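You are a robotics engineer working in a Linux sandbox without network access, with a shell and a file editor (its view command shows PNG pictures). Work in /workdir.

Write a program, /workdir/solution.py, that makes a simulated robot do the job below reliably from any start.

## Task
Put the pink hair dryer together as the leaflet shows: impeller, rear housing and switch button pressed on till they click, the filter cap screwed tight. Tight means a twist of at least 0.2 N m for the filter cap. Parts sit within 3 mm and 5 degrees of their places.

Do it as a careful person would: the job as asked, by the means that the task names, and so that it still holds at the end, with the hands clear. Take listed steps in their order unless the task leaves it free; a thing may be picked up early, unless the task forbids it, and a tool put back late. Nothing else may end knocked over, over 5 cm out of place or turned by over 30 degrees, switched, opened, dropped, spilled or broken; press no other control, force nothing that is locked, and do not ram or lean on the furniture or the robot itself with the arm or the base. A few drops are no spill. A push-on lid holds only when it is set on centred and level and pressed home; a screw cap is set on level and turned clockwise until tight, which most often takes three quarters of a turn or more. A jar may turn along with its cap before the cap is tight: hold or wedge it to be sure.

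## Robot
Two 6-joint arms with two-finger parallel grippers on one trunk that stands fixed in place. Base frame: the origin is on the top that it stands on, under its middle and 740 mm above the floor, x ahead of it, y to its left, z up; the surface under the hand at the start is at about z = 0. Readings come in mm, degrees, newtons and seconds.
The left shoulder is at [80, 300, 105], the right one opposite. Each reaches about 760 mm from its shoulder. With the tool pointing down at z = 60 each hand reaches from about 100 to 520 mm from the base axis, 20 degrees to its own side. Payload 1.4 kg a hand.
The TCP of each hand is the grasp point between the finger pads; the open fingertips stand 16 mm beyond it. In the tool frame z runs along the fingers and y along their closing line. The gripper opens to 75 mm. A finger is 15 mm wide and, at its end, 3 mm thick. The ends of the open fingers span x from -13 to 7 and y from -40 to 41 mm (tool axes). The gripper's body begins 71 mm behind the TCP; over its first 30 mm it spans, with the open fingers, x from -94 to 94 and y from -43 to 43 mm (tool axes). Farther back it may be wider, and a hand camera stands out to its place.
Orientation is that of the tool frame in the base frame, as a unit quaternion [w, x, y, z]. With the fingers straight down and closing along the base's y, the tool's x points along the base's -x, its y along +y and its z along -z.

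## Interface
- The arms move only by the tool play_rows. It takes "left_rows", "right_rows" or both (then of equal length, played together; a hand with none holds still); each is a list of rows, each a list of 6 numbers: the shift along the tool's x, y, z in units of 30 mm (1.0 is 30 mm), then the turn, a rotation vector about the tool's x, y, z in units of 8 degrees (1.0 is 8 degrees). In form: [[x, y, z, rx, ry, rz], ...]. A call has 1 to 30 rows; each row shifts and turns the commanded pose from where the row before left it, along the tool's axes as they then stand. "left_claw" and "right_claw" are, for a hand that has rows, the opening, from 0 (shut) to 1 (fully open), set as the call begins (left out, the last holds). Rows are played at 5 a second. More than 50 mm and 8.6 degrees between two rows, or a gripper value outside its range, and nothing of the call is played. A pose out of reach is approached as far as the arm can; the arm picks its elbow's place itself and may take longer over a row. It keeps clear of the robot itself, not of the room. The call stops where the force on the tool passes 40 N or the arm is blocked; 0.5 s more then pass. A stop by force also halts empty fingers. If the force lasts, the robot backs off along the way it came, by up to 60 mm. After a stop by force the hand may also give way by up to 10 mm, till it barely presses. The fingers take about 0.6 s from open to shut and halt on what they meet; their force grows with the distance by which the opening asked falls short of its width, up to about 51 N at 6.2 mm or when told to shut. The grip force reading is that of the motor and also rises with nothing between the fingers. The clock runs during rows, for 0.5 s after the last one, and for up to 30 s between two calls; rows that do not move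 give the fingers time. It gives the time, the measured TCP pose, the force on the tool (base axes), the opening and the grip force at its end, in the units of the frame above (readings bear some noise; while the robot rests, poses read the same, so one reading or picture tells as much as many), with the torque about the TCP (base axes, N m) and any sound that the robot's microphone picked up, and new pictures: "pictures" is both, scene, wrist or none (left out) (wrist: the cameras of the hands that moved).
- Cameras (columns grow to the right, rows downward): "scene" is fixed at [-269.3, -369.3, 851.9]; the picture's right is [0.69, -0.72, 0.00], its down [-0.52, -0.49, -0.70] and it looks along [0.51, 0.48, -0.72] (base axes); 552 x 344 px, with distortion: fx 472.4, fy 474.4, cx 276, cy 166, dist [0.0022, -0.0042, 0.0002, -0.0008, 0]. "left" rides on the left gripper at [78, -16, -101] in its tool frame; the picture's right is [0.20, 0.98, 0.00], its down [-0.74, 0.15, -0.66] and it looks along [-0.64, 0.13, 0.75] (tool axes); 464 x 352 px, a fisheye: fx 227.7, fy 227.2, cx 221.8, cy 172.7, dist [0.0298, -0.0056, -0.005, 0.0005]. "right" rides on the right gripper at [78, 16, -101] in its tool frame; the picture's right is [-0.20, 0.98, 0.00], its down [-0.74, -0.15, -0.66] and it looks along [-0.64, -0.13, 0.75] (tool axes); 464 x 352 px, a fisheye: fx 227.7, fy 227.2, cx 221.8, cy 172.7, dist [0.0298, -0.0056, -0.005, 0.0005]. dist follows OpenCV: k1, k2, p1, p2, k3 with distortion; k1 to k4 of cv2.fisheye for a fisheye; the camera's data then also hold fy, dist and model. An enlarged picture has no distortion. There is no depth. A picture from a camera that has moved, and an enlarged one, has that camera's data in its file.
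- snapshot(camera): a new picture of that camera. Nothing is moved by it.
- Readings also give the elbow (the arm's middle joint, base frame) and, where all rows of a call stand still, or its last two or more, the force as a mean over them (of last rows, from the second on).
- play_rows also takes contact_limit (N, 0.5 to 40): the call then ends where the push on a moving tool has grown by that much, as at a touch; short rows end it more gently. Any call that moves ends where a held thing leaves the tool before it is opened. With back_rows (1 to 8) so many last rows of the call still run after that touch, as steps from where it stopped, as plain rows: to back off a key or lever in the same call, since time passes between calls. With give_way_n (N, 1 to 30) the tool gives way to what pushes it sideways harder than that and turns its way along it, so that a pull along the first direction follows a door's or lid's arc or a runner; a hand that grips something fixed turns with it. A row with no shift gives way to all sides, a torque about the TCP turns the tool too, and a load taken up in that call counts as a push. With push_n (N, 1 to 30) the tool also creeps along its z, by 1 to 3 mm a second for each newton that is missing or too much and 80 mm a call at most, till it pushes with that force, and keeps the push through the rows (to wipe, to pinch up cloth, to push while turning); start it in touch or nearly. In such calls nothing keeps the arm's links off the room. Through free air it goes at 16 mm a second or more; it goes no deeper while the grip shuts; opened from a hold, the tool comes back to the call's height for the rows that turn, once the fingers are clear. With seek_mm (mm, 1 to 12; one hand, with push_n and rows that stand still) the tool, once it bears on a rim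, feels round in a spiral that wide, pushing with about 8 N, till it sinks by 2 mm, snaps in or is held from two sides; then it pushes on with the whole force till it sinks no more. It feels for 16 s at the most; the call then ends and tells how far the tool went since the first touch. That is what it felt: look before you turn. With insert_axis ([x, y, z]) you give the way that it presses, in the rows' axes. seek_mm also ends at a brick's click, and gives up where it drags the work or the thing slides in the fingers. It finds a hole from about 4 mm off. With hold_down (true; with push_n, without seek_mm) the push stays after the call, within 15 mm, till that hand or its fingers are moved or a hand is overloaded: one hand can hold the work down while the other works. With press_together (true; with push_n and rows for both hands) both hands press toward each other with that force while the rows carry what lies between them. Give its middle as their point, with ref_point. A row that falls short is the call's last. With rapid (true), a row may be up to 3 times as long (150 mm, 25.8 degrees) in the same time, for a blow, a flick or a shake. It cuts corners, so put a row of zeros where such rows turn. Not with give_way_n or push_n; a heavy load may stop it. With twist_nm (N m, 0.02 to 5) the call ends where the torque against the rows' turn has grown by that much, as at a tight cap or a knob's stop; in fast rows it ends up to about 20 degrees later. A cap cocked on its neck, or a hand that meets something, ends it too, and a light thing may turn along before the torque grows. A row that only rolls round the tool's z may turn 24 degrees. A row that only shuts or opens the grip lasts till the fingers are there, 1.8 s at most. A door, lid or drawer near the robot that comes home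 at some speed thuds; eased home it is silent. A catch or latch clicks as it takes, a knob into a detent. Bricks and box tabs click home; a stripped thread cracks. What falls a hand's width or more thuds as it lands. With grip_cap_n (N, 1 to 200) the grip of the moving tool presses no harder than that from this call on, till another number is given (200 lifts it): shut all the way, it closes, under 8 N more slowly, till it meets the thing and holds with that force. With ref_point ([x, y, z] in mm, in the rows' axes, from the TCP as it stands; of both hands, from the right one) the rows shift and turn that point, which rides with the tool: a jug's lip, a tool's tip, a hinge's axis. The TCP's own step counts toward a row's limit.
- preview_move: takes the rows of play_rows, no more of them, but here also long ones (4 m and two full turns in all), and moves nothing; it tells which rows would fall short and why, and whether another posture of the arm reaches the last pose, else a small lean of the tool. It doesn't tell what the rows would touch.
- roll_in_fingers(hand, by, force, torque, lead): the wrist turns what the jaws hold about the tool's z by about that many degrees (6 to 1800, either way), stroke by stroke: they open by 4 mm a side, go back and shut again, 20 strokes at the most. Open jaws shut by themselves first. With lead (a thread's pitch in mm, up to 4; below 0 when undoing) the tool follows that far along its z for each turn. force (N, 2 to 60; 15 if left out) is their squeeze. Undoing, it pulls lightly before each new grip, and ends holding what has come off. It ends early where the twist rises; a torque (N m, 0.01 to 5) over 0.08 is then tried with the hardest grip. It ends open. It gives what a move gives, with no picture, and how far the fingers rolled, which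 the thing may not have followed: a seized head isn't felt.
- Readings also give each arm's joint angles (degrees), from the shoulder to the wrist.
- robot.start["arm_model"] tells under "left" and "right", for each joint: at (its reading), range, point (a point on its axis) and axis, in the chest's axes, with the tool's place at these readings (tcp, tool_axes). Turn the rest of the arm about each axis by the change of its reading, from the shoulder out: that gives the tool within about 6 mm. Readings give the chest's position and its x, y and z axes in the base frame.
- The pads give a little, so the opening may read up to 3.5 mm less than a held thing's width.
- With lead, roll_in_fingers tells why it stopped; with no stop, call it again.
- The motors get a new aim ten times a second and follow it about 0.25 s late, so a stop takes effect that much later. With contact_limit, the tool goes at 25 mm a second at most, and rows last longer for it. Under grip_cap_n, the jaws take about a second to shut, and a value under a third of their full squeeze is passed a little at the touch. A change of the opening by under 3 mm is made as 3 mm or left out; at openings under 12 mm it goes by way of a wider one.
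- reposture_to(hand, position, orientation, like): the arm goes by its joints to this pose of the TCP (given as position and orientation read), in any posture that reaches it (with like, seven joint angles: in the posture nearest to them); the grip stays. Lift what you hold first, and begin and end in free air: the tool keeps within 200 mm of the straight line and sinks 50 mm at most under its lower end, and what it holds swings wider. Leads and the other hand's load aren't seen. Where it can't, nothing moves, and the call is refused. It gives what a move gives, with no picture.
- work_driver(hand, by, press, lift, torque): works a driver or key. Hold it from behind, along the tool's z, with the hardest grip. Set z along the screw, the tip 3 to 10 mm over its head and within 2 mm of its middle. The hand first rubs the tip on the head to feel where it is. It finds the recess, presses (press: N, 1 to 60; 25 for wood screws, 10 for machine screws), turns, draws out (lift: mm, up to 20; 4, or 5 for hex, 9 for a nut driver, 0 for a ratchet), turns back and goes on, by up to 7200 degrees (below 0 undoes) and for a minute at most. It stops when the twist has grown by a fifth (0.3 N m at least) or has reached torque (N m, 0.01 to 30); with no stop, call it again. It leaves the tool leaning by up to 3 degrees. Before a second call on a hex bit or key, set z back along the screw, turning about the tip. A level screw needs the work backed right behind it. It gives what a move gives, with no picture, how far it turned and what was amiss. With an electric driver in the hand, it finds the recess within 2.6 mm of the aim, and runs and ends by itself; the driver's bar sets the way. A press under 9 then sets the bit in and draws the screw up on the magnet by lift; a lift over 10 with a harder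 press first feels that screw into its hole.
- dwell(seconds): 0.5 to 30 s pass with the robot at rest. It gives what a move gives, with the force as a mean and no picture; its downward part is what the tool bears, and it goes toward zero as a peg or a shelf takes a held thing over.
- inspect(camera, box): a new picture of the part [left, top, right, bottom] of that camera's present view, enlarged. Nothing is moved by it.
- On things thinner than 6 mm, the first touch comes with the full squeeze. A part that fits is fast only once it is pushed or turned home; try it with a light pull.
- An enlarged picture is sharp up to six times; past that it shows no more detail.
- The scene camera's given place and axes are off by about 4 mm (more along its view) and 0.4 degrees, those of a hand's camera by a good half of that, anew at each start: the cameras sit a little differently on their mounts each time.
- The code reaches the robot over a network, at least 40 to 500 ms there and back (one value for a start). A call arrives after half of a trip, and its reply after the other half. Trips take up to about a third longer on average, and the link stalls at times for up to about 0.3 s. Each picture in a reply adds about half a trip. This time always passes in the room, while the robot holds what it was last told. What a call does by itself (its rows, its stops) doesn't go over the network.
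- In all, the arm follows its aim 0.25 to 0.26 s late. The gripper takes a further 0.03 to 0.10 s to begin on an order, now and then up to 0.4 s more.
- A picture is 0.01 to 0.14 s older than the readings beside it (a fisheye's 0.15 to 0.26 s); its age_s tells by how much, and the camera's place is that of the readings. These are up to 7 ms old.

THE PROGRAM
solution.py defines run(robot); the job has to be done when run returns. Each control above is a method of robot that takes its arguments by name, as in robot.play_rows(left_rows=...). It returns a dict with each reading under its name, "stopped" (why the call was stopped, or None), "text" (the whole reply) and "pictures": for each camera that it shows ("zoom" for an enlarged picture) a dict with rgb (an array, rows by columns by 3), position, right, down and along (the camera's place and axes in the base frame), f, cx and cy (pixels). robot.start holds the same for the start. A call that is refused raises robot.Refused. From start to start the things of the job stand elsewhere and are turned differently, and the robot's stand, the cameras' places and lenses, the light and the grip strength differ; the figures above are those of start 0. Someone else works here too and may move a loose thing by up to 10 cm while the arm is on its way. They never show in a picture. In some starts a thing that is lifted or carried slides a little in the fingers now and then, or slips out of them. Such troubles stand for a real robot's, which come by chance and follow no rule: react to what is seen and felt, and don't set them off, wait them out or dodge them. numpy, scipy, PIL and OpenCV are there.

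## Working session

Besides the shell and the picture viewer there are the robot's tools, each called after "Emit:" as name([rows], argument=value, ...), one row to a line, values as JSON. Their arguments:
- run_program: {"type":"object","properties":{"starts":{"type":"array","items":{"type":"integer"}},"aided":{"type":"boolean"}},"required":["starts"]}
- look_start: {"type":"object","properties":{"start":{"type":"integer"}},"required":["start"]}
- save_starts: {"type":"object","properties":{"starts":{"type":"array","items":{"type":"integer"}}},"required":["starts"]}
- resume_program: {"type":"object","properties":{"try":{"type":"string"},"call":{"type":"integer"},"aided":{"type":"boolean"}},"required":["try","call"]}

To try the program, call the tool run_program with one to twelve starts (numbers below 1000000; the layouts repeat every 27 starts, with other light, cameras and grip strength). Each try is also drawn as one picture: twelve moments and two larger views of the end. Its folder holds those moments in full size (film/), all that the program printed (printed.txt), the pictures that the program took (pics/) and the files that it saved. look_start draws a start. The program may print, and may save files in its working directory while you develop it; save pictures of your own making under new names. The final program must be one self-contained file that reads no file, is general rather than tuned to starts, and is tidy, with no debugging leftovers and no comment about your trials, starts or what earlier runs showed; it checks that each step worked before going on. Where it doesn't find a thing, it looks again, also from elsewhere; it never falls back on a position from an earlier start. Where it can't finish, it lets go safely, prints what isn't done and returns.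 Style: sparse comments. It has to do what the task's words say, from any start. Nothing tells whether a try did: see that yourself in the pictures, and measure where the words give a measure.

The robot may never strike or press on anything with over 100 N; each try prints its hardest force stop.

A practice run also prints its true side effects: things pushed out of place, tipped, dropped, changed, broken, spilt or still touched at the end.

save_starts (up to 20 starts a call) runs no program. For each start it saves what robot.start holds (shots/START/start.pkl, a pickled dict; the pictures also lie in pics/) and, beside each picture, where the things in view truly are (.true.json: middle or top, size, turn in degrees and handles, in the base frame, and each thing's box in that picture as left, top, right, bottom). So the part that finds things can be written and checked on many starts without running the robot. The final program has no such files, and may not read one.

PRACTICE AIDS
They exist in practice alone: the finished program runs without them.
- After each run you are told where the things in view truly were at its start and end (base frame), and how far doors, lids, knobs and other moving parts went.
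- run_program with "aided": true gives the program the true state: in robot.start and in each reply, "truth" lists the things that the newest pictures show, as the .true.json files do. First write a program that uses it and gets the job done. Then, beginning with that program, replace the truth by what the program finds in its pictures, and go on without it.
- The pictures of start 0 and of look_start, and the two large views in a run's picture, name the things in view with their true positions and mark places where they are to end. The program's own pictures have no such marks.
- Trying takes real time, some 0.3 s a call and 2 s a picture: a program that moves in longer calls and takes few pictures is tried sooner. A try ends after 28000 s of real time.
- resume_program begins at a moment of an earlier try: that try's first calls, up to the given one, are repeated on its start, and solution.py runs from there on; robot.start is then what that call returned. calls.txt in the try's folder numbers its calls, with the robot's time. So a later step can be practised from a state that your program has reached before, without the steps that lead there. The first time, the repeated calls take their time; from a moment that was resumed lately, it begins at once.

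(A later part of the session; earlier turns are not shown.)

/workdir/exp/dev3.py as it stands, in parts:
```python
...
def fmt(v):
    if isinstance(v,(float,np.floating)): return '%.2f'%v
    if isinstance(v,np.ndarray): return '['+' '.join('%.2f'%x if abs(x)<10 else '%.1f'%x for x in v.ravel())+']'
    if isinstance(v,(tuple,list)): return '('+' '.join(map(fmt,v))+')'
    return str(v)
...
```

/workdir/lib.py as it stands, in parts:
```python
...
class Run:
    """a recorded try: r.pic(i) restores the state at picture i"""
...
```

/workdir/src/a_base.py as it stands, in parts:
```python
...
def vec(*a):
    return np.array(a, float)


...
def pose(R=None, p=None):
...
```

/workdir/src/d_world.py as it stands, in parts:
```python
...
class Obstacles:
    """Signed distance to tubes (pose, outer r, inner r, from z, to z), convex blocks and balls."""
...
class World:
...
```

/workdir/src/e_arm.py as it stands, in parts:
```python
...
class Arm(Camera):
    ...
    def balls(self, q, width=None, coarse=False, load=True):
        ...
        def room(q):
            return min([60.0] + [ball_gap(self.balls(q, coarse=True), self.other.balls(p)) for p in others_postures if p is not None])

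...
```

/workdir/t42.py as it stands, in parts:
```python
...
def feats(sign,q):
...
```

View /workdir/view/a.png

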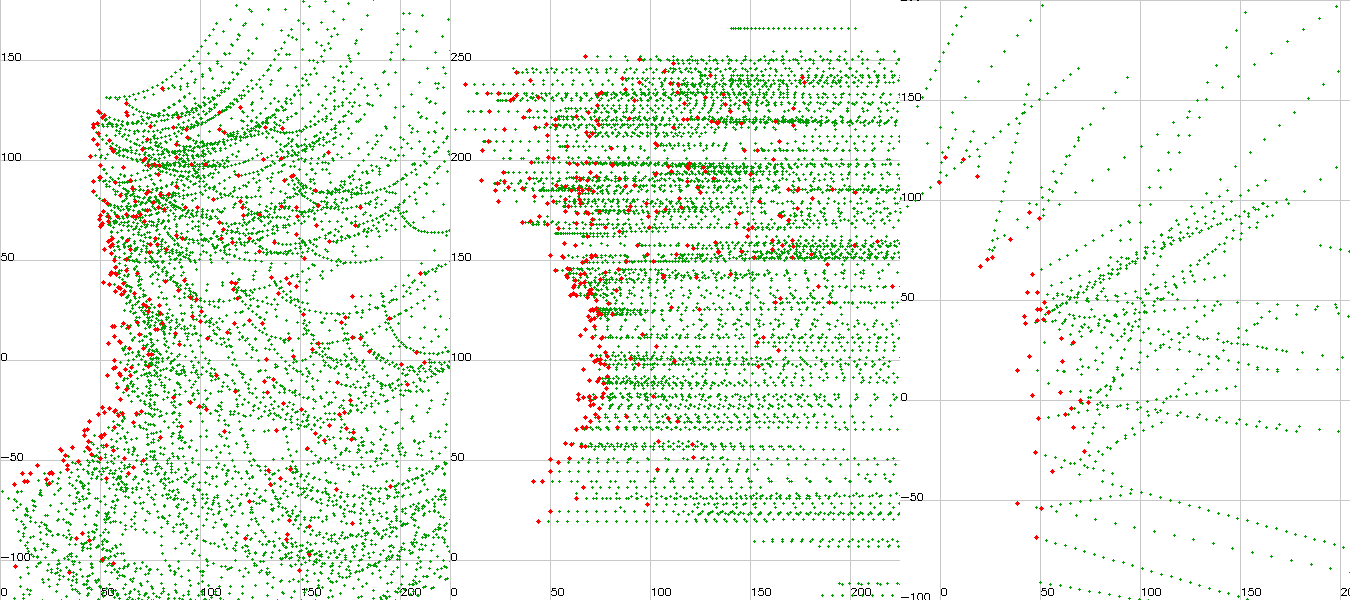

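```bash
cd /workdir && cat > t43.py <<'E'
from t42 import *
w=Run(22,22).w
ob=Obstacles(World.STAND[:4],[(World.PLATES[0],pose(None,vec(0,0,-500)))],[])
def allballs(sign,q):
    a=[a for a in w.arms if a.sign==sign][0]; a.x[:]=0
    return a.balls(q,75)
L=[]
for s,q,p in bad:
    f=feats(s,q)
    if f['du']>63:
        B=allballs(s,q); r=ob.room(B[:,:3],depth=999)-B[:,3]
        if r.min()>0: L.append((f['du'],s,q,'stand',r.min(),r.argmin()-len(B),'fing',f['fing'],'tcp',f['tcp'],'cam',f['w']))
for l in sorted(L,key=lambda l:l[2][2]): print(fmt(l))
E
python t43.py
```

```text
(131.99 1 [55.5 -9.70 126.9 86.2 92.0 41.7] stand 105.08 -84 fing 59.41 tcp [34.4 91.4 98.1] cam [-29.5 129.8 219.3])
(109.75 -1 [7.90 -8.53 127.5 85.4 81.3 25.5] stand 200.05 -78 fing 62.02 tcp [84.0 55.9 101.9] cam [64.6 89.4 238.9])
(89.09 -1 [51.0 -9.83 127.6 86.8 89.7 20.5] stand 125.39 -32 fing 60.13 tcp [39.5 74.3 102.7] cam [-9.92 87.4 235.6])
(63.34 1 [32.4 -28.5 127.6 86.1 95.5 -19.9] stand 179.42 -92 fing 60.90 tcp [86.4 18.3 124.2] cam [22.6 -24.1 244.2])
(63.40 -1 [65.7 -22.6 127.8 86.2 88.3 -23.8] stand 94.33 -38 fing 62.30 tcp [46.0 70.9 114.1] cam [40.1 5.41 240.4])
(93.68 -1 [20.7 -26.6 128.9 86.2 93.0 25.6] stand 192.00 -14 fing 58.69 tcp [70.4 37.5 115.1] cam [0.04 74.2 233.2])
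(93.28 1 [-13.1 -10.2 129.1 83.4 96.0 -35.9] stand 225.44 -9 fing 61.83 tcp [82.0 -63.1 93.4] cam [46.6 -79.5 230.3])
(88.25 1 [21.9 -22.1 129.4 85.8 95.5 24.8] stand 191.93 -84 fing 62.00 tcp [72.1 31.7 108.1] cam [7.35 73.3 227.8])
(112.30 -1 [-9.92 -23.1 129.6 84.4 83.2 29.0] stand 200.12 -9 fing 58.11 tcp [91.9 25.4 110.7] cam [57.0 76.0 239.1])
(109.79 1 [8.16 -30.3 130.1 83.7 80.9 27.0] stand 188.55 -14 fing 59.72 tcp [77.7 57.6 118.3] cam [12.0 85.2 241.4])
(63.93 1 [3.39 -38.9 130.3 85.4 86.2 8.29] stand 213.92 -84 fing 61.41 tcp [69.3 21.4 122.8] cam [-20.6 38.9 231.7])
(140.78 1 [48.3 -33.9 130.4 82.1 92.8 48.4] stand 137.18 -84 fing 62.47 tcp [47.9 90.9 113.8] cam [-43.9 110.5 220.8])
(140.56 -1 [77.9 -20.3 130.7 83.1 82.5 42.2] stand 66.44 -38 fing 62.00 tcp [-30.6 101.0 102.7] cam [-89.8 91.2 231.8])
(86.74 1 [74.4 -17.3 130.7 83.0 80.8 16.9] stand 50.61 -92 fing 59.43 tcp [-15.4 90.5 100.1] cam [-49.3 57.6 234.3])
(146.84 -1 [71.4 -43.3 131.0 82.2 84.1 46.2] stand 113.26 -76 fing 61.22 tcp [-16.5 103.3 129.0] cam [-97.2 60.3 238.1])
(148.40 1 [82.7 -49.7 131.2 81.6 95.5 55.1] stand 118.96 -136 fing 59.15 tcp [-7.32 100.5 131.6] cam [-105.8 49.3 220.7])
(81.23 -1 [77.8 -16.6 131.5 86.0 67.5 9.66] stand 49.42 -38 fing 60.28 tcp [-53.8 84.4 114.8] cam [-48.4 47.5 252.1])
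(139.30 -1 [19.8 -46.5 131.5 86.3 109.5 68.0] stand 155.00 -14 fing 52.64 tcp [88.5 13.6 123.6] cam [23.0 116.5 197.1])
(75.24 1 [8.42 -48.1 131.9 83.7 82.4 13.3] stand 198.47 -94 fing 56.55 tcp [65.1 41.9 126.4] cam [-39.9 48.8 222.3])
(145.51 1 [23.7 -49.1 132.0 85.8 93.4 -65.1] stand 190.08 -92 fing 56.56 tcp [97.3 -11.5 130.9] cam [54.9 -99.6 234.3])
(119.12 -1 [59.9 -18.2 132.1 80.1 85.8 34.6] stand 97.72 -32 fing 61.46 tcp [14.7 99.1 89.1] cam [-48.5 100.5 216.6])
(72.91 -1 [7.10 -32.4 132.3 80.4 90.5 -31.0] stand 223.60 -9 fing 62.66 tcp [93.6 -12.6 105.1] cam [15.2 -50.6 217.8])
(159.26 1 [78.9 -25.0 132.6 86.2 91.7 -74.5] stand 76.20 -38 fing 57.48 tcp [64.2 80.8 98.2] cam [135.1 54.8 218.9])
(180.39 -1 [64.9 -63.1 132.6 86.6 78.2 -106.1] stand 142.79 -92 fing 56.54 tcp [50.6 90.6 146.8] cam [135.8 16.2 233.3])
(121.74 -1 [2.17 -16.7 132.7 80.6 95.5 42.6] stand 188.13 -14 fing 56.94 tcp [90.0 17.0 81.3] cam [67.8 98.2 196.2])
(92.59 -1 [75.9 -49.3 133.0 80.5 79.2 -47.9] stand 130.13 -93 fing 59.33 tcp [24.0 91.7 121.5] cam [70.3 -18.6 198.6])
(77.40 -1 [-11.0 -16.3 133.0 80.1 90.5 -33.9] stand 211.92 -9 fing 55.47 tcp [80.6 -42.1 82.6] cam [29.8 -64.8 213.6])
(71.32 -1 [17.3 -30.8 133.3 80.6 84.4 13.0] stand 185.41 -30 fing 64.99 tcp [69.7 49.2 101.4] cam [-8.02 52.0 220.6])
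(103.00 1 [84.5 -23.7 133.4 79.0 82.0 26.1] stand 43.62 -92 fing 63.47 tcp [-33.5 93.8 93.5] cam [-76.1 47.1 221.0])
(95.61 1 [81.5 -42.0 133.5 79.3 83.5 23.7] stand 86.86 -92 fing 62.26 tcp [-22.8 92.6 114.3] cam [-73.7 9.88 218.3])
(79.99 1 [-17.0 -23.5 133.7 82.4 93.5 22.6] stand 189.84 -9 fing 56.19 tcp [71.9 -15.0 92.3] cam [43.4 52.7 214.2])
(180.10 -1 [-19.1 -19.6 133.8 84.7 81.0 65.5] stand 196.95 -9 fing 62.11 tcp [103.7 33.4 94.5] cam [146.5 89.7 218.0])
(74.48 1 [-7.20 -15.4 134.0 78.8 94.1 -31.2] stand 216.96 -9 fing 55.75 tcp [81.7 -45.4 78.9] cam [34.3 -60.6 212.2])
(71.79 -1 [8.23 -47.0 134.1 81.0 89.9 16.7] stand 200.99 -14 fing 61.85 tcp [74.2 23.9 113.6] cam [-29.4 51.1 207.4])
(79.33 1 [22.3 -10.6 134.2 77.8 94.0 -33.6] stand 189.88 -92 fing 55.18 tcp [94.6 0.19 70.4] cam [72.3 -35.7 206.3])
(63.44 -1 [69.8 -9.37 134.4 69.3 97.6 -21.7] stand 66.00 -38 fing 88.21 tcp [75.1 93.7 54.7] cam [55.9 41.2 185.6])
(98.92 1 [31.9 -47.2 134.5 81.9 99.2 36.1] stand 179.05 -14 fing 54.92 tcp [67.4 40.7 111.1] cam [-41.2 70.1 198.4])
(177.66 1 [36.4 -27.1 134.6 85.3 96.3 -83.6] stand 183.61 -28 fing 56.38 tcp [112.6 6.28 95.9] cam [154.5 -50.6 219.5])
(73.58 1 [-8.34 -13.3 134.8 80.2 74.4 10.9] stand 210.37 -132 fing 54.57 tcp [80.7 41.4 85.5] cam [49.2 48.7 224.2])
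(109.62 -1 [-11.5 -22.5 134.9 78.4 95.3 38.0] stand 199.10 -9 fing 59.01 tcp [89.4 -6.31 79.5] cam [69.5 76.5 193.6])
(106.71 1 [-4.98 -9.13 135.1 77.6 88.7 32.4] stand 206.20 -14 fing 49.58 tcp [83.6 20.3 65.5] cam [76.6 79.8 194.6])
(137.07 1 [42.2 -28.3 135.2 77.3 92.0 49.3] stand 132.41 -14 fing 57.17 tcp [55.8 87.6 84.9] cam [-23.8 124.6 196.9])
(164.05 -1 [10.1 -67.7 135.4 85.2 72.6 52.6] stand 133.09 -14 fing 49.58 tcp [41.7 91.8 143.6] cam [-57.6 116.9 242.5])
(73.35 1 [37.8 -3.31 135.5 70.1 70.6 8.01] stand 120.61 -136 fing 82.83 tcp [41.4 109.3 53.2] cam [21.0 82.0 191.5])
(148.41 1 [48.3 -41.5 135.6 83.5 93.6 -69.4] stand 167.09 -28 fing 51.48 tcp [97.2 31.7 107.2] cam [112.6 -51.8 221.5])
(79.37 1 [61.6 -25.5 135.6 77.9 97.7 25.4] stand 119.43 -88 fing 70.36 tcp [43.1 72.3 81.9] cam [-42.5 56.1 194.5])
(184.74 -1 [12.6 -61.1 135.7 81.8 97.8 89.6] stand 169.53 -14 fing 54.10 tcp [99.7 43.7 131.3] cam [54.6 136.7 229.1])
(111.95 -1 [-16.8 -27.4 135.8 76.7 93.6 38.3] stand 182.49 -9 fing 60.49 tcp [95.1 -11.2 81.4] cam [71.9 73.4 193.4])
(65.17 1 [49.7 -20.2 135.9 68.2 81.8 -31.3] stand 93.40 -92 fing 94.75 tcp [77.7 93.1 61.7] cam [63.2 6.79 173.9])
(152.46 1 [51.5 -14.7 136.0 68.4 84.9 49.5] stand 93.93 -84 fing 78.00 tcp [40.6 128.4 56.1] cam [-25.2 152.9 179.9])
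(82.28 -1 [38.7 -8.19 136.0 74.7 91.1 22.6] stand 143.86 -30 fing 60.69 tcp [56.3 62.5 56.8] cam [4.82 87.7 187.1])
(120.33 -1 [-16.7 -37.0 136.2 84.1 66.1 29.4] stand 167.14 -4 fing 50.62 tcp [84.5 65.6 121.3] cam [30.3 89.8 250.7])
(72.32 1 [64.2 -15.7 136.3 71.9 91.6 17.7] stand 91.23 -90 fing 80.21 tcp [34.4 91.0 60.3] cam [-29.4 65.6 184.9])
(88.50 1 [50.6 -28.2 136.3 77.4 73.9 18.2] stand 111.31 -100 fing 59.75 tcp [7.02 101.9 93.6] cam [-42.5 59.4 220.1])
(88.35 -1 [60.6 -4.23 136.3 64.9 78.7 17.2] stand 72.84 -36 fing 89.91 tcp [16.2 121.2 36.6] cam [-20.1 97.2 172.1])
(121.38 1 [-2.94 -38.8 136.4 78.0 93.2 -55.2] stand 200.24 -4 fing 51.87 tcp [96.2 -50.3 98.6] cam [21.1 -100.6 208.5])
(63.34 1 [62.1 -20.1 137.1 65.6 85.5 -28.9] stand 64.78 -92 fing 96.71 tcp [65.8 107.1 55.6] cam [59.4 21.2 168.9])
(143.20 -1 [66.3 -12.5 137.2 62.5 84.4 43.8] stand 54.61 -30 fing 89.37 tcp [12.8 144.7 42.0] cam [-57.2 137.7 165.8])
(68.04 -1 [-4.22 -54.9 137.4 77.5 78.2 -39.7] stand 201.40 -5 fing 57.72 tcp [90.5 -0.05 109.0] cam [-21.4 -55.2 177.4])
(124.85 1 [46.4 -38.4 137.5 75.8 89.8 -59.5] stand 143.38 -92 fing 52.24 tcp [100.6 51.3 91.0] cam [100.3 -43.6 197.1])
(80.14 -1 [38.5 -31.1 137.6 76.3 87.7 21.5] stand 144.87 -30 fing 61.41 tcp [50.9 69.5 82.0] cam [-29.5 61.6 199.2])
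(74.39 -1 [-6.84 -52.3 137.7 73.8 99.6 -31.0] stand 190.86 -4 fing 56.10 tcp [92.0 -61.4 113.8] cam [-26.9 -57.0 191.8])
(132.73 -1 [10.1 -40.9 137.7 85.2 109.5 -53.8] stand 224.26 -38 fing 48.82 tcp [78.4 -76.4 117.2] cam [21.8 -104.8 244.7])
(110.75 1 [4.89 -62.0 137.8 74.6 91.7 37.8] stand 161.89 -14 fing 52.54 tcp [96.2 30.3 120.5] cam [-13.3 91.4 187.9])
(157.90 -1 [67.2 -31.0 138.1 80.6 75.6 53.0] stand 93.04 -32 fing 51.92 tcp [-38.8 102.2 96.0] cam [-91.9 102.9 228.1])
(129.65 -1 [-8.08 -11.5 138.2 75.0 81.8 41.4] stand 202.18 -14 fing 52.34 tcp [89.0 40.4 59.7] cam [92.3 94.2 191.4])
(83.24 -1 [-7.65 -59.6 138.3 75.7 77.0 -48.5] stand 191.94 -5 fing 51.78 tcp [99.5 -8.07 113.3] cam [-15.3 -69.6 170.6])
(65.48 -1 [73.7 -56.1 138.4 76.9 84.3 14.0] stand 114.47 -38 fing 58.60 tcp [-3.41 84.9 106.6] cam [-61.5 -17.9 186.1])
(208.08 -1 [76.0 -9.99 138.4 75.8 92.8 -110.0] stand 67.99 -1 fing 59.60 tcp [76.9 104.2 36.4] cam [170.2 141.6 137.2])
(144.96 1 [20.2 -21.4 138.4 71.5 90.8 53.8] stand 136.06 -14 fing 58.97 tcp [89.6 68.3 58.6] cam [43.1 138.2 173.6])
(118.86 -1 [64.2 -72.1 138.4 75.0 102.7 51.1] stand 150.92 -78 fing 47.82 tcp [46.3 88.6 131.8] cam [-83.2 52.7 178.8])
(172.59 -1 [20.0 -13.6 138.5 79.2 87.4 -92.6] stand 196.01 -27 fing 56.87 tcp [102.8 -1.11 48.9] cam [163.6 -76.6 153.1])
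(129.76 1 [-4.01 -25.6 138.5 72.2 87.6 44.4] stand 183.91 -14 fing 57.21 tcp [105.0 30.4 67.9] cam [71.3 101.2 186.7])
(176.07 -1 [62.1 -36.6 138.7 75.7 87.3 71.3] stand 95.79 -30 fing 58.21 tcp [7.69 120.1 85.5] cam [-71.7 145.3 201.0])
(141.05 1 [-3.90 -43.0 139.0 83.0 64.9 40.3] stand 167.17 -14 fing 48.64 tcp [66.3 92.1 119.1] cam [11.2 111.1 248.9])
(142.14 -1 [0.67 -40.5 139.1 76.9 71.9 43.5] stand 167.89 -14 fing 49.11 tcp [84.7 81.6 104.1] cam [24.1 114.6 228.6])
(67.86 -1 [-6.17 -12.7 139.1 78.1 95.8 21.7] stand 210.34 -14 fing 48.13 tcp [57.1 -6.84 63.0] cam [41.3 54.9 190.2])
(84.45 1 [20.2 -17.1 139.3 73.3 78.4 20.0] stand 162.58 -132 fing 55.95 tcp [57.8 72.5 63.2] cam [12.3 80.2 197.9])
(66.21 -1 [39.0 -15.4 139.3 72.9 105.4 -26.2] stand 163.15 -38 fing 56.59 tcp [103.6 3.19 64.7] cam [60.5 -20.6 198.2])
(170.83 -1 [67.4 -76.1 139.4 73.0 91.4 71.3] stand 120.60 -78 fing 48.71 tcp [8.46 118.1 147.9] cam [-106.7 75.5 220.0])
(70.49 -1 [73.5 -40.9 139.6 83.6 108.0 32.9] stand 133.17 -38 fing 56.30 tcp [42.3 41.8 89.0] cam [-64.0 11.8 178.8])
(88.01 1 [-18.4 -75.0 139.6 71.6 110.0 -34.0] stand 160.34 -5 fing 47.08 tcp [57.9 -103.6 147.4] cam [-72.2 -52.8 175.2])
(212.35 1 [-7.95 -54.1 139.9 71.1 94.4 -110.0] stand 187.71 -4 fing 53.20 tcp [144.0 -74.5 125.6] cam [98.6 -147.1 239.3])
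(158.44 -1 [68.7 -43.0 140.0 78.6 101.0 -72.8] stand 125.90 -92 fing 50.04 tcp [102.4 62.1 98.3] cam [134.0 -6.08 219.2])
(66.88 1 [37.9 -25.1 140.1 72.6 88.0 17.0] stand 145.23 -84 fing 63.75 tcp [53.3 65.0 62.8] cam [-18.7 57.9 185.4])
(73.93 -1 [37.4 -46.2 140.1 74.1 87.9 20.4] stand 151.80 -30 fing 60.87 tcp [56.5 70.3 87.9] cam [-46.0 45.6 183.6])
(120.33 -1 [23.8 -37.4 140.1 74.4 102.7 -52.1] stand 192.78 -38 fing 49.57 tcp [116.6 -25.4 89.5] cam [62.3 -83.2 207.7])
(76.99 1 [51.2 -43.5 140.2 71.4 102.8 -32.4] stand 136.30 -92 fing 51.88 tcp [109.2 40.1 93.9] cam [47.8 -44.5 190.6])
(78.73 -1 [12.3 -25.0 140.3 69.9 88.8 -39.4] stand 205.61 -38 fing 59.75 tcp [102.8 -2.43 57.2] cam [46.0 -58.9 174.9])
(148.18 1 [66.5 -76.2 140.3 72.8 90.5 -73.2] stand 171.04 -39 fing 48.45 tcp [85.0 85.8 145.1] cam [111.7 -43.4 198.6])
(91.22 1 [27.7 -18.4 140.7 71.7 89.1 28.9] stand 161.93 -14 fing 52.05 tcp [60.0 58.7 51.6] cam [1.22 90.4 177.3])
(117.72 1 [29.1 -41.5 140.9 69.4 92.6 43.2] stand 143.08 -14 fing 54.75 tcp [86.9 74.1 78.8] cam [-12.2 107.2 175.5])
(164.77 -1 [-8.42 -27.8 141.0 74.5 77.1 59.2] stand 195.63 -9 fing 53.68 tcp [102.8 59.4 74.7] cam [99.9 116.6 205.1])
(116.26 -1 [33.6 -18.9 141.2 67.3 79.3 35.0] stand 133.65 -30 fing 60.09 tcp [51.8 101.3 51.0] cam [-3.85 114.8 181.3])
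(74.79 1 [7.15 -14.3 141.6 68.0 90.4 -37.5] stand 219.69 -92 fing 55.41 tcp [91.6 -16.8 37.6] cam [49.9 -59.4 166.9])
(176.31 1 [57.1 -76.6 141.7 73.8 77.2 -110.0] stand 144.41 -38 fing 46.51 tcp [75.0 109.7 148.6] cam [140.1 8.46 224.6])
(203.87 1 [71.6 -34.6 141.9 69.9 91.8 -110.0] stand 73.29 -38 fing 53.82 tcp [91.1 126.7 69.0] cam [172.4 106.8 184.2])
(135.71 1 [17.2 -49.5 141.9 67.0 84.4 47.3] stand 143.22 -14 fing 52.34 tcp [102.1 82.2 94.6] cam [2.67 118.6 189.8])
(228.39 1 [45.9 -17.3 141.9 68.5 84.3 110.0] stand 72.01 -14 fing 54.85 tcp [55.1 139.6 34.9] cam [59.8 235.3 140.2])
(113.75 -1 [-13.9 -71.6 141.9 69.9 103.4 50.9] stand 175.33 -5 fing 47.35 tcp [110.0 -32.7 122.5] cam [47.9 87.6 166.5])
(92.08 -1 [-17.6 -41.7 142.3 67.0 86.8 -47.6] stand 159.92 -4 fing 53.37 tcp [106.7 -58.2 73.6] cam [0.55 -84.9 164.6])
(210.15 1 [71.4 -42.5 142.3 73.0 68.3 82.9] stand 70.04 -126 fing 53.65 tcp [-60.0 141.3 105.7] cam [-101.1 144.6 241.9])
(75.34 1 [72.1 -64.8 142.4 67.2 96.1 -35.5] stand 132.27 -92 fing 52.37 tcp [76.2 95.8 114.5] cam [57.6 -37.0 162.3])
(77.63 1 [59.1 -53.0 142.4 71.6 90.6 24.7] stand 132.00 -98 fing 58.54 tcp [33.8 89.2 85.9] cam [-64.9 28.3 168.4])
(146.86 -1 [51.5 -43.6 142.5 65.9 96.7 62.2] stand 108.30 -14 fing 54.76 tcp [68.0 116.5 77.0] cam [-39.0 137.7 168.5])
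(176.54 -1 [59.4 -20.0 142.8 70.5 83.1 -101.9] stand 82.75 -92 fing 58.12 tcp [80.9 92.4 31.1] cam [179.5 61.1 129.0])
(200.73 -1 [-20.0 -55.2 143.0 69.0 95.8 -105.1] stand 143.86 -4 fing 51.41 tcp [119.8 -106.4 113.5] cam [53.5 -163.1 226.1])
(115.86 1 [-1.16 -51.9 143.1 66.3 87.5 40.3] stand 161.31 -14 fing 52.96 tcp [119.8 33.4 89.4] cam [27.3 99.6 174.9])
(131.17 1 [52.9 -63.6 143.3 66.7 86.5 -68.2] stand 151.02 -93 fing 50.51 tcp [105.5 88.5 114.1] cam [108.9 -39.3 176.7])
(132.81 -1 [-16.8 -46.8 143.4 67.9 104.3 63.8] stand 157.58 -4 fing 46.38 tcp [118.8 -38.8 76.2] cam [108.0 79.5 154.7])
(133.38 1 [19.0 -41.2 143.8 69.0 79.6 -77.5] stand 171.03 -92 fing 48.70 tcp [122.0 28.9 64.7] cam [107.0 -80.8 154.1])
(100.82 -1 [60.5 -51.2 143.9 64.4 85.1 -53.6] stand 119.69 -39 fing 52.98 tcp [83.4 104.9 85.1] cam [92.4 -17.2 157.7])
(142.63 1 [31.4 -24.9 144.0 69.0 70.1 -92.8] stand 153.17 -28 fing 57.97 tcp [94.5 75.4 34.8] cam [154.2 -28.3 111.8])
(148.65 1 [70.4 -12.0 144.1 71.7 110.6 -65.1] stand 84.12 -1 fing 54.63 tcp [118.2 46.3 53.6] cam [144.6 41.4 193.4])
(100.47 1 [78.9 -19.0 144.2 53.6 83.2 28.6] stand 28.67 -92 fing 94.48 tcp [-13.6 140.6 25.1] cam [-69.6 80.9 141.6])
(176.08 -1 [63.5 -32.0 144.4 59.5 82.5 67.2] stand 65.01 -30 fing 77.30 tcp [9.51 158.1 57.5] cam [-69.1 159.3 176.2])
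(103.68 -1 [74.6 -31.8 144.4 58.2 86.0 -52.8] stand 70.53 -28 fing 71.89 tcp [60.4 131.1 47.1] cam [101.3 34.1 142.9])
(102.16 1 [-5.41 -80.1 144.5 70.3 117.6 62.5] stand 186.38 -14 fing 44.36 tcp [106.6 -52.6 127.7] cam [59.3 79.2 153.1])
(151.63 -1 [35.6 -68.3 144.7 63.5 84.0 57.2] stand 130.22 -14 fing 53.32 tcp [76.0 121.1 123.1] cam [-47.1 118.8 194.5])
(64.56 -1 [21.8 -34.7 145.0 65.3 64.9 -51.5] stand 146.18 -38 fing 65.39 tcp [88.9 77.9 52.8] cam [57.2 -40.6 125.1])
(98.47 1 [37.9 -20.5 145.2 61.1 93.3 -48.1] stand 140.47 -92 fing 57.17 tcp [112.7 33.9 28.1] cam [94.1 -38.0 149.5])
(144.78 -1 [7.88 -73.6 145.2 67.3 88.6 -77.1] stand 199.18 -38 fing 48.58 tcp [135.5 -20.4 125.2] cam [47.8 -115.8 184.0])
(69.88 -1 [74.5 -45.0 145.6 59.7 78.6 -42.9] stand 91.48 -28 fing 71.54 tcp [33.1 132.9 66.2] cam [69.3 14.0 135.6])
(77.74 1 [73.0 -24.2 145.7 53.3 93.8 -37.0] stand 64.73 -29 fing 85.11 tcp [76.3 121.7 28.6] cam [78.7 27.2 135.1])
(63.92 -1 [3.33 -75.3 145.8 64.3 108.0 -27.7] stand 223.23 -11 fing 53.53 tcp [112.2 -64.4 123.7] cam [-28.6 -60.8 144.0])
(118.85 1 [30.6 -49.4 145.8 63.7 74.7 -73.0] stand 146.76 -92 fing 53.91 tcp [119.7 74.6 73.9] cam [112.7 -50.2 142.0])
(143.13 1 [30.0 -49.8 146.0 66.0 78.3 -86.1] stand 164.96 -93 fing 55.34 tcp [126.4 62.3 74.0] cam [135.0 -54.6 154.7])
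(161.63 -1 [81.9 -47.1 146.0 62.0 101.6 77.5] stand 71.45 -40 fing 63.29 tcp [12.5 149.0 71.0] cam [-99.4 133.4 157.6])
(87.58 -1 [21.5 -53.8 146.0 63.0 79.6 -52.2] stand 161.61 -38 fing 52.87 tcp [124.3 44.6 78.6] cam [56.8 -64.0 141.2])
(116.80 1 [17.0 -20.7 146.1 61.1 80.5 38.7] stand 141.49 -14 fing 55.14 tcp [80.1 81.5 30.6] cam [26.2 115.7 157.9])
(68.89 -1 [50.9 -44.8 146.7 66.8 93.0 23.9] stand 134.66 -32 fing 59.84 tcp [52.2 78.5 56.3] cam [-49.7 43.8 149.4])
(194.63 1 [76.4 -27.3 146.9 57.5 71.6 75.0] stand 34.97 -84 fing 83.85 tcp [-56.8 159.3 52.1] cam [-106.2 159.2 185.6])
(134.74 1 [29.0 -59.4 147.1 60.3 98.4 60.1] stand 120.24 -14 fing 56.33 tcp [121.0 82.3 90.3] cam [7.21 132.5 159.5])
(63.05 -1 [19.6 -59.3 147.1 67.7 95.2 22.7] stand 180.83 -14 fing 57.42 tcp [92.2 34.6 72.6] cam [-31.6 54.0 140.1])
(82.66 -1 [-10.9 -74.1 147.3 61.0 98.5 -40.1] stand 187.52 -5 fing 54.51 tcp [115.6 -75.9 118.4] cam [-24.3 -73.9 144.3])
(79.53 1 [37.3 -64.4 147.8 60.4 90.9 -42.3] stand 148.47 -92 fing 56.35 tcp [126.2 55.4 94.4] cam [50.5 -56.0 140.6])
(95.12 1 [36.3 -69.4 147.9 59.2 98.0 -46.1] stand 163.93 -92 fing 57.53 tcp [141.9 36.4 111.5] cam [54.5 -69.2 149.9])
(65.60 -1 [-16.7 -45.4 148.6 52.1 81.8 -39.5] stand 160.09 -4 fing 86.59 tcp [147.5 -48.1 58.5] cam [21.4 -69.3 121.2])
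(71.54 -1 [44.2 -70.4 148.7 60.3 103.7 32.0] stand 160.64 -30 fing 73.35 tcp [105.4 78.9 96.5] cam [-33.2 63.8 125.3])
(124.70 1 [55.2 -41.4 148.7 60.5 95.6 -62.6] stand 130.37 -29 fing 54.96 tcp [117.9 73.1 52.8] cam [119.3 -24.5 156.5])
(64.11 1 [29.4 -52.3 148.8 53.1 96.3 -32.5] stand 181.25 -92 fing 83.58 tcp [150.4 36.9 75.3] cam [47.1 -42.5 132.7])
(67.30 -1 [30.0 -35.5 148.8 65.8 97.5 26.5] stand 169.65 -30 fing 57.04 tcp [70.1 37.9 36.1] cam [-25.2 62.1 139.0])
(167.04 -1 [17.0 -57.1 148.8 61.3 97.3 82.0] stand 141.22 -14 fing 61.14 tcp [137.6 65.2 80.4] cam [69.7 150.2 172.1])
(68.84 -1 [-11.0 -46.8 148.9 58.0 87.7 -39.3] stand 175.88 -4 fing 63.96 tcp [123.2 -45.8 54.5] cam [5.83 -68.6 131.7])
(89.24 1 [55.3 -67.3 149.3 58.4 101.9 -42.6] stand 131.96 -92 fing 58.73 tcp [127.8 73.0 102.1] cam [68.6 -49.0 145.6])
(117.44 1 [11.8 -49.5 149.6 59.1 95.6 -59.3] stand 208.84 -92 fing 55.39 tcp [141.8 -25.6 64.1] cam [57.5 -97.8 153.3])
(168.03 1 [35.4 -47.7 149.6 59.9 93.2 79.7] stand 94.10 -14 fing 62.49 tcp [98.5 111.7 58.0] cam [18.8 170.2 160.4])
(159.03 -1 [10.4 -29.7 149.8 62.8 98.3 -82.6] stand 212.29 -38 fing 51.84 tcp [124.0 -45.6 31.6] cam [113.7 -114.5 155.8])
(179.95 -1 [58.5 -57.6 149.9 62.9 91.5 90.8] stand 82.99 -14 fing 54.87 tcp [42.5 145.2 77.4] cam [-47.9 167.3 185.1])
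(172.09 1 [-9.84 -80.3 150.8 60.0 88.6 81.2] stand 186.16 -14 fing 61.48 tcp [154.3 21.5 127.7] cam [86.3 119.5 205.3])
(173.97 -1 [19.2 -30.1 150.8 60.5 92.4 -98.1] stand 203.22 -27 fing 52.50 tcp [139.6 -4.91 21.4] cam [163.7 -84.3 137.1])
(180.42 -1 [7.55 -37.4 151.1 60.1 88.5 88.2] stand 167.74 -14 fing 56.58 tcp [124.8 65.1 33.1] cam [116.8 148.5 148.3])
(71.68 -1 [72.7 -64.5 151.1 60.8 89.7 24.8] stand 103.12 -58 fing 64.17 tcp [16.7 118.7 69.0] cam [-68.3 19.6 125.6])
(80.24 1 [-15.5 -63.8 151.4 59.3 88.1 28.1] stand 164.11 -4 fing 64.49 tcp [126.4 -7.99 70.2] cam [26.2 74.6 128.6])
(136.94 -1 [11.1 -46.1 152.4 54.3 86.9 57.0] stand 132.20 -14 fing 59.17 tcp [126.8 71.5 44.3] cam [45.2 132.7 143.5])
(65.50 -1 [23.8 -39.6 152.4 57.0 73.0 -47.9] stand 142.57 -38 fing 57.88 tcp [98.0 62.0 24.8] cam [52.2 -47.9 102.8])
(74.57 1 [82.0 -71.7 152.5 57.1 100.8 -37.5] stand 114.22 -92 fing 59.71 tcp [75.1 122.2 90.4] cam [72.3 -16.1 124.2])
(73.46 -1 [8.64 -49.6 153.3 58.0 84.1 23.4] stand 164.66 -14 fing 62.87 tcp [101.2 50.2 38.3] cam [-8.28 72.9 126.4])
(74.45 1 [4.39 -79.3 153.3 56.1 83.5 -45.9] stand 206.31 -92 fing 62.04 tcp [146.1 -1.44 99.4] cam [23.4 -72.6 111.9])
(63.46 1 [-18.5 -74.3 153.4 39.5 82.6 15.0] stand 159.92 -5 fing 128.89 tcp [184.1 -27.1 130.6] cam [59.7 40.7 117.4])
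(156.03 1 [40.0 -47.4 153.5 58.3 102.2 -81.6] stand 178.33 -29 fing 59.39 tcp [151.6 25.8 52.9] cam [139.6 -58.5 167.0])
(204.83 -1 [-3.07 -41.3 153.7 57.3 85.5 110.0] stand 200.18 -4 fing 47.35 tcp [155.1 46.1 35.6] cam [183.0 110.3 159.6])
(74.14 -1 [-3.02 -53.2 153.8 57.3 84.1 23.7] stand 167.14 -14 fing 64.38 tcp [114.1 28.8 41.8] cam [6.27 73.8 123.0])
(63.12 -1 [50.6 -54.4 153.8 34.3 97.1 12.9] stand 126.73 -30 fing 145.63 tcp [135.7 148.3 80.4] cam [13.0 78.0 96.6])
(159.60 1 [65.0 -62.0 154.0 57.0 93.6 79.3] stand 95.95 -132 fing 62.70 tcp [34.5 151.6 68.2] cam [-73.8 143.3 160.2])
(81.32 -1 [61.2 -54.1 154.1 54.9 97.2 -42.5] stand 109.61 -38 fing 55.73 tcp [105.9 88.2 49.6] cam [75.8 -29.8 123.3])
(151.85 1 [-1.37 -52.9 154.7 55.2 100.8 77.9] stand 185.93 -14 fing 61.29 tcp [149.2 7.46 43.3] cam [114.8 115.6 129.2])
(182.18 1 [5.40 -82.0 155.0 58.9 105.6 108.8] stand 215.71 -14 fing 62.37 tcp [167.2 11.3 117.9] cam [122.3 110.4 209.6])
(108.40 -1 [58.6 -72.8 155.1 55.9 92.1 47.0] stand 110.69 -78 fing 57.33 tcp [51.3 134.0 75.8] cam [-72.0 84.1 126.6])
(180.23 -1 [73.3 -68.3 155.3 54.9 86.8 -110.0] stand 94.38 -92 fing 66.50 tcp [81.7 161.0 94.1] cam [154.7 80.4 185.9])
(65.05 -1 [58.5 -43.5 155.5 41.6 97.5 -33.3] stand 93.23 -38 fing 94.88 tcp [122.2 112.2 32.5] cam [72.1 -2.94 99.6])
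(117.80 1 [37.7 -74.7 156.4 52.7 98.6 55.7] stand 113.64 -14 fing 65.60 tcp [116.7 104.1 80.9] cam [-17.0 123.4 125.8])
(63.56 -1 [82.0 -72.4 156.9 30.8 76.6 9.03] stand 42.39 -81 fing 149.48 tcp [-17.1 204.0 128.8] cam [-41.0 65.9 104.0])
(155.03 -1 [66.1 -52.7 157.3 44.0 93.0 69.4] stand 76.11 -30 fing 85.70 tcp [41.5 173.4 46.7] cam [-70.5 149.3 131.3])
(97.27 1 [-5.65 -84.0 157.3 56.9 78.1 -63.5] stand 201.54 -11 fing 56.18 tcp [148.1 -19.0 87.4] cam [31.7 -98.5 107.5])
(100.38 -1 [82.5 -42.8 157.3 12.1 83.9 -12.1] stand 6.61 -64 fing 195.60 tcp [25.0 254.5 73.7] cam [18.7 112.4 69.6])
(75.69 1 [57.3 -84.1 157.4 52.2 89.4 26.9] stand 115.50 -132 fing 81.61 tcp [61.7 135.8 88.7] cam [-54.7 54.3 98.1])
(95.62 1 [84.4 -44.4 157.5 13.8 92.0 -2.33] stand 12.34 -118 fing 197.35 tcp [32.1 247.9 73.5] cam [-0.06 109.3 71.1])
(74.09 1 [14.3 -67.7 157.6 55.7 79.9 -47.4] stand 171.06 -92 fing 53.92 tcp [130.0 30.4 47.8] cam [34.8 -66.2 91.1])
(65.37 1 [75.2 -52.2 157.8 28.7 80.6 8.15] stand 33.74 -136 fing 153.41 tcp [19.5 204.8 62.2] cam [-27.2 72.0 83.6])
(169.35 1 [59.1 -52.4 158.2 47.9 107.8 -90.5] stand 133.01 -27 fing 80.10 tcp [161.8 89.9 61.2] cam [164.7 1.54 172.7])
(89.73 -1 [38.8 -85.4 158.3 55.3 88.0 34.1] stand 140.83 -30 fing 66.51 tcp [89.3 110.7 78.8] cam [-47.2 77.1 101.4])
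(66.41 -1 [-2.83 -64.4 158.3 43.7 103.6 25.1] stand 195.03 -14 fing 104.44 tcp [161.6 -29.0 58.0] cam [48.7 54.3 81.9])
(63.72 -1 [29.0 -62.3 158.4 26.5 81.3 3.06] stand 167.05 -30 fing 161.67 tcp [173.1 127.3 96.1] cam [46.4 63.3 86.1])
(88.66 -1 [76.2 -56.0 158.4 45.2 89.1 32.9] stand 67.64 -76 fing 83.66 tcp [10.2 152.7 36.3] cam [-75.2 57.2 98.2])
(152.89 1 [67.4 -74.6 158.9 55.4 82.7 73.9] stand 68.48 -132 fing 62.95 tcp [-2.57 158.1 73.0] cam [-101.9 108.5 162.1])
(66.42 1 [9.33 -56.1 159.0 34.0 105.6 -29.5] stand 233.05 -6 fing 119.25 tcp [189.2 -35.3 63.0] cam [50.6 -53.6 89.9])
(148.73 -1 [76.5 -81.1 159.3 55.5 82.2 -96.6] stand 103.34 -118 fing 67.12 tcp [59.3 157.6 89.0] cam [140.3 58.7 151.8])
(194.08 -1 [75.9 -53.9 159.4 39.7 86.7 -110.0] stand 51.59 -92 fing 95.76 tcp [81.9 195.6 62.8] cam [160.0 123.6 157.6])
(111.98 1 [70.3 -41.5 159.6 10.4 101.1 10.2] stand 63.96 -86 fing 191.43 tcp [107.0 226.4 57.6] cam [11.7 120.6 58.4])
(65.31 1 [-5.80 -58.6 159.6 38.2 86.8 17.1] stand 193.11 -14 fing 116.45 tcp [172.2 4.88 45.7] cam [43.8 54.3 82.1])
(96.09 -1 [14.4 -67.0 159.8 53.9 75.8 32.7] stand 141.12 -14 fing 55.85 tcp [100.2 91.6 44.3] cam [-24.4 92.9 113.1])
(63.96 1 [32.9 -48.2 160.0 30.5 88.2 -25.9] stand 165.22 -92 fing 125.83 tcp [166.1 90.8 30.7] cam [66.0 -3.69 66.7])
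(96.41 -1 [49.9 -43.6 160.4 11.5 81.0 0.02] stand 107.04 -30 fing 192.38 tcp [136.7 203.0 57.2] cam [44.9 94.3 59.9])
(116.00 -1 [70.9 -38.0 160.5 8.10 95.9 11.2] stand 51.88 -32 fing 193.08 tcp [90.1 234.0 42.7] cam [2.86 121.8 51.6])
(106.18 1 [70.4 -85.1 161.5 52.6 96.1 48.8] stand 89.29 -132 fing 65.40 tcp [36.4 147.8 68.3] cam [-82.5 76.2 99.7])
(96.30 1 [81.0 -83.1 162.0 53.4 105.4 46.7] stand 89.12 -132 fing 65.90 tcp [36.1 142.3 57.2] cam [-79.7 63.4 82.4])
(78.77 1 [68.7 -84.7 162.2 45.8 113.7 -35.1] stand 114.20 -92 fing 89.18 tcp [136.1 101.8 92.0] cam [72.4 -25.4 88.6])
(63.83 1 [35.6 -74.8 162.6 38.6 79.1 -31.9] stand 134.00 -92 fing 107.75 tcp [141.4 111.8 70.1] cam [63.0 -6.90 65.7])
(175.61 1 [46.4 -80.1 162.7 56.3 87.3 107.5] stand 98.74 -14 fing 55.00 tcp [75.4 151.5 70.4] cam [-6.07 169.1 185.8])
(63.71 1 [-7.91 -77.8 163.3 25.5 78.7 -8.50] stand 197.20 -11 fing 148.90 tcp [210.0 -2.64 113.8] cam [74.0 -0.92 71.6])
(66.08 1 [-15.0 -49.8 163.4 25.8 84.0 -15.9] stand 164.71 -4 fing 137.40 tcp [186.4 -44.2 22.1] cam [47.9 -25.8 49.1])
(168.84 1 [41.9 -81.8 163.6 53.6 93.9 101.4] stand 95.28 -14 fing 66.91 tcp [104.7 136.8 70.3] cam [8.60 168.9 170.3])
(165.29 -1 [27.7 -74.4 164.3 51.8 91.6 95.4] stand 107.88 -14 fing 65.66 tcp [126.7 110.5 49.7] cam [44.2 165.6 151.8])
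(63.10 -1 [5.58 -74.6 164.9 32.1 81.2 3.67] stand 204.98 -14 fing 136.10 tcp [184.4 46.4 69.0] cam [42.6 38.6 58.9])
(79.10 -1 [35.6 -85.0 164.9 29.4 98.2 16.2] stand 164.24 -14 fing 136.01 tcp [169.9 107.3 110.5] cam [35.4 80.9 72.0])
(102.88 1 [64.4 -51.5 165.6 6.84 96.7 -7.50] stand 83.80 -88 fing 187.74 tcp [127.8 209.0 63.9] cam [49.7 91.3 45.6])
(73.26 -1 [-12.6 -84.1 165.8 39.1 91.9 16.0] stand 184.94 -11 fing 114.22 tcp [173.3 -32.1 67.3] cam [51.5 40.9 57.1])
(74.97 1 [-9.62 -85.6 166.1 39.4 91.6 16.9] stand 191.96 -11 fing 113.53 tcp [175.1 -21.4 68.8] cam [50.1 45.7 57.1])
(182.89 1 [-13.4 -79.6 166.9 45.1 91.4 110.0] stand 180.49 -5 fing 81.58 tcp [194.0 -7.76 72.6] cam [163.1 79.0 181.2])
(73.42 -1 [-7.34 -73.9 167.1 33.7 81.7 9.76] stand 198.09 -5 fing 124.22 tcp [180.7 8.27 47.3] cam [42.5 42.1 51.3])
(69.91 1 [0.10 -60.5 167.2 28.5 86.4 -2.65] stand 214.16 -5 fing 133.76 tcp [179.9 8.82 20.5] cam [39.0 15.5 39.5])
(68.05 1 [9.23 -74.3 167.2 30.5 97.7 -12.1] stand 233.14 -7 fing 131.57 tcp [190.9 -0.81 57.2] cam [49.3 -8.99 44.9])
(79.01 1 [-16.4 -85.2 167.5 24.0 108.5 -24.0] stand 172.87 -5 fing 144.19 tcp [169.7 -122.6 117.6] cam [48.4 -68.2 66.6])
(72.34 -1 [36.9 -64.4 167.7 29.6 94.0 -17.4] stand 162.76 -38 fing 122.82 tcp [159.2 88.4 27.3] cam [46.2 2.79 39.9])
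(111.18 -1 [40.2 -46.5 169.1 3.67 84.6 4.93] stand 134.57 -30 fing 181.14 tcp [166.4 166.0 28.5] cam [48.7 85.8 28.0])
(85.40 1 [10.1 -70.8 169.7 25.6 89.4 8.09] stand 200.29 -14 fing 138.98 tcp [190.8 42.1 41.0] cam [48.5 45.9 36.7])
(167.97 -1 [61.9 -86.4 170.4 34.2 89.0 87.0] stand 82.86 -14 fing 117.47 tcp [54.7 202.0 91.9] cam [-64.3 159.2 157.3])
(151.50 1 [33.3 -79.6 170.9 34.8 83.0 -88.4] stand 157.66 -92 fing 109.17 tcp [182.9 92.1 62.4] cam [158.8 -41.5 105.1])
(85.56 1 [34.3 -81.5 171.1 26.4 99.8 -1.23] stand 182.30 -84 fing 144.59 tcp [179.8 87.3 61.5] cam [48.8 40.3 31.3])
(87.37 -1 [10.00 -70.3 171.5 27.0 89.1 2.33] stand 210.35 -14 fing 134.56 tcp [181.4 36.4 22.0] cam [39.2 31.4 24.5])
(145.03 1 [-1.06 -77.1 171.8 33.0 81.7 66.9] stand 149.78 -14 fing 103.30 tcp [186.5 60.6 47.5] cam [79.8 131.7 109.3])
(143.43 -1 [31.1 -79.6 172.3 28.7 88.1 61.9] stand 94.54 -14 fing 115.12 tcp [149.2 141.7 58.7] cam [12.7 153.5 97.4])
(88.97 1 [10.4 -79.1 172.7 29.9 97.5 -9.90] stand 228.08 -3 fing 127.85 tcp [185.6 4.36 31.8] cam [44.0 -3.79 19.7])
```

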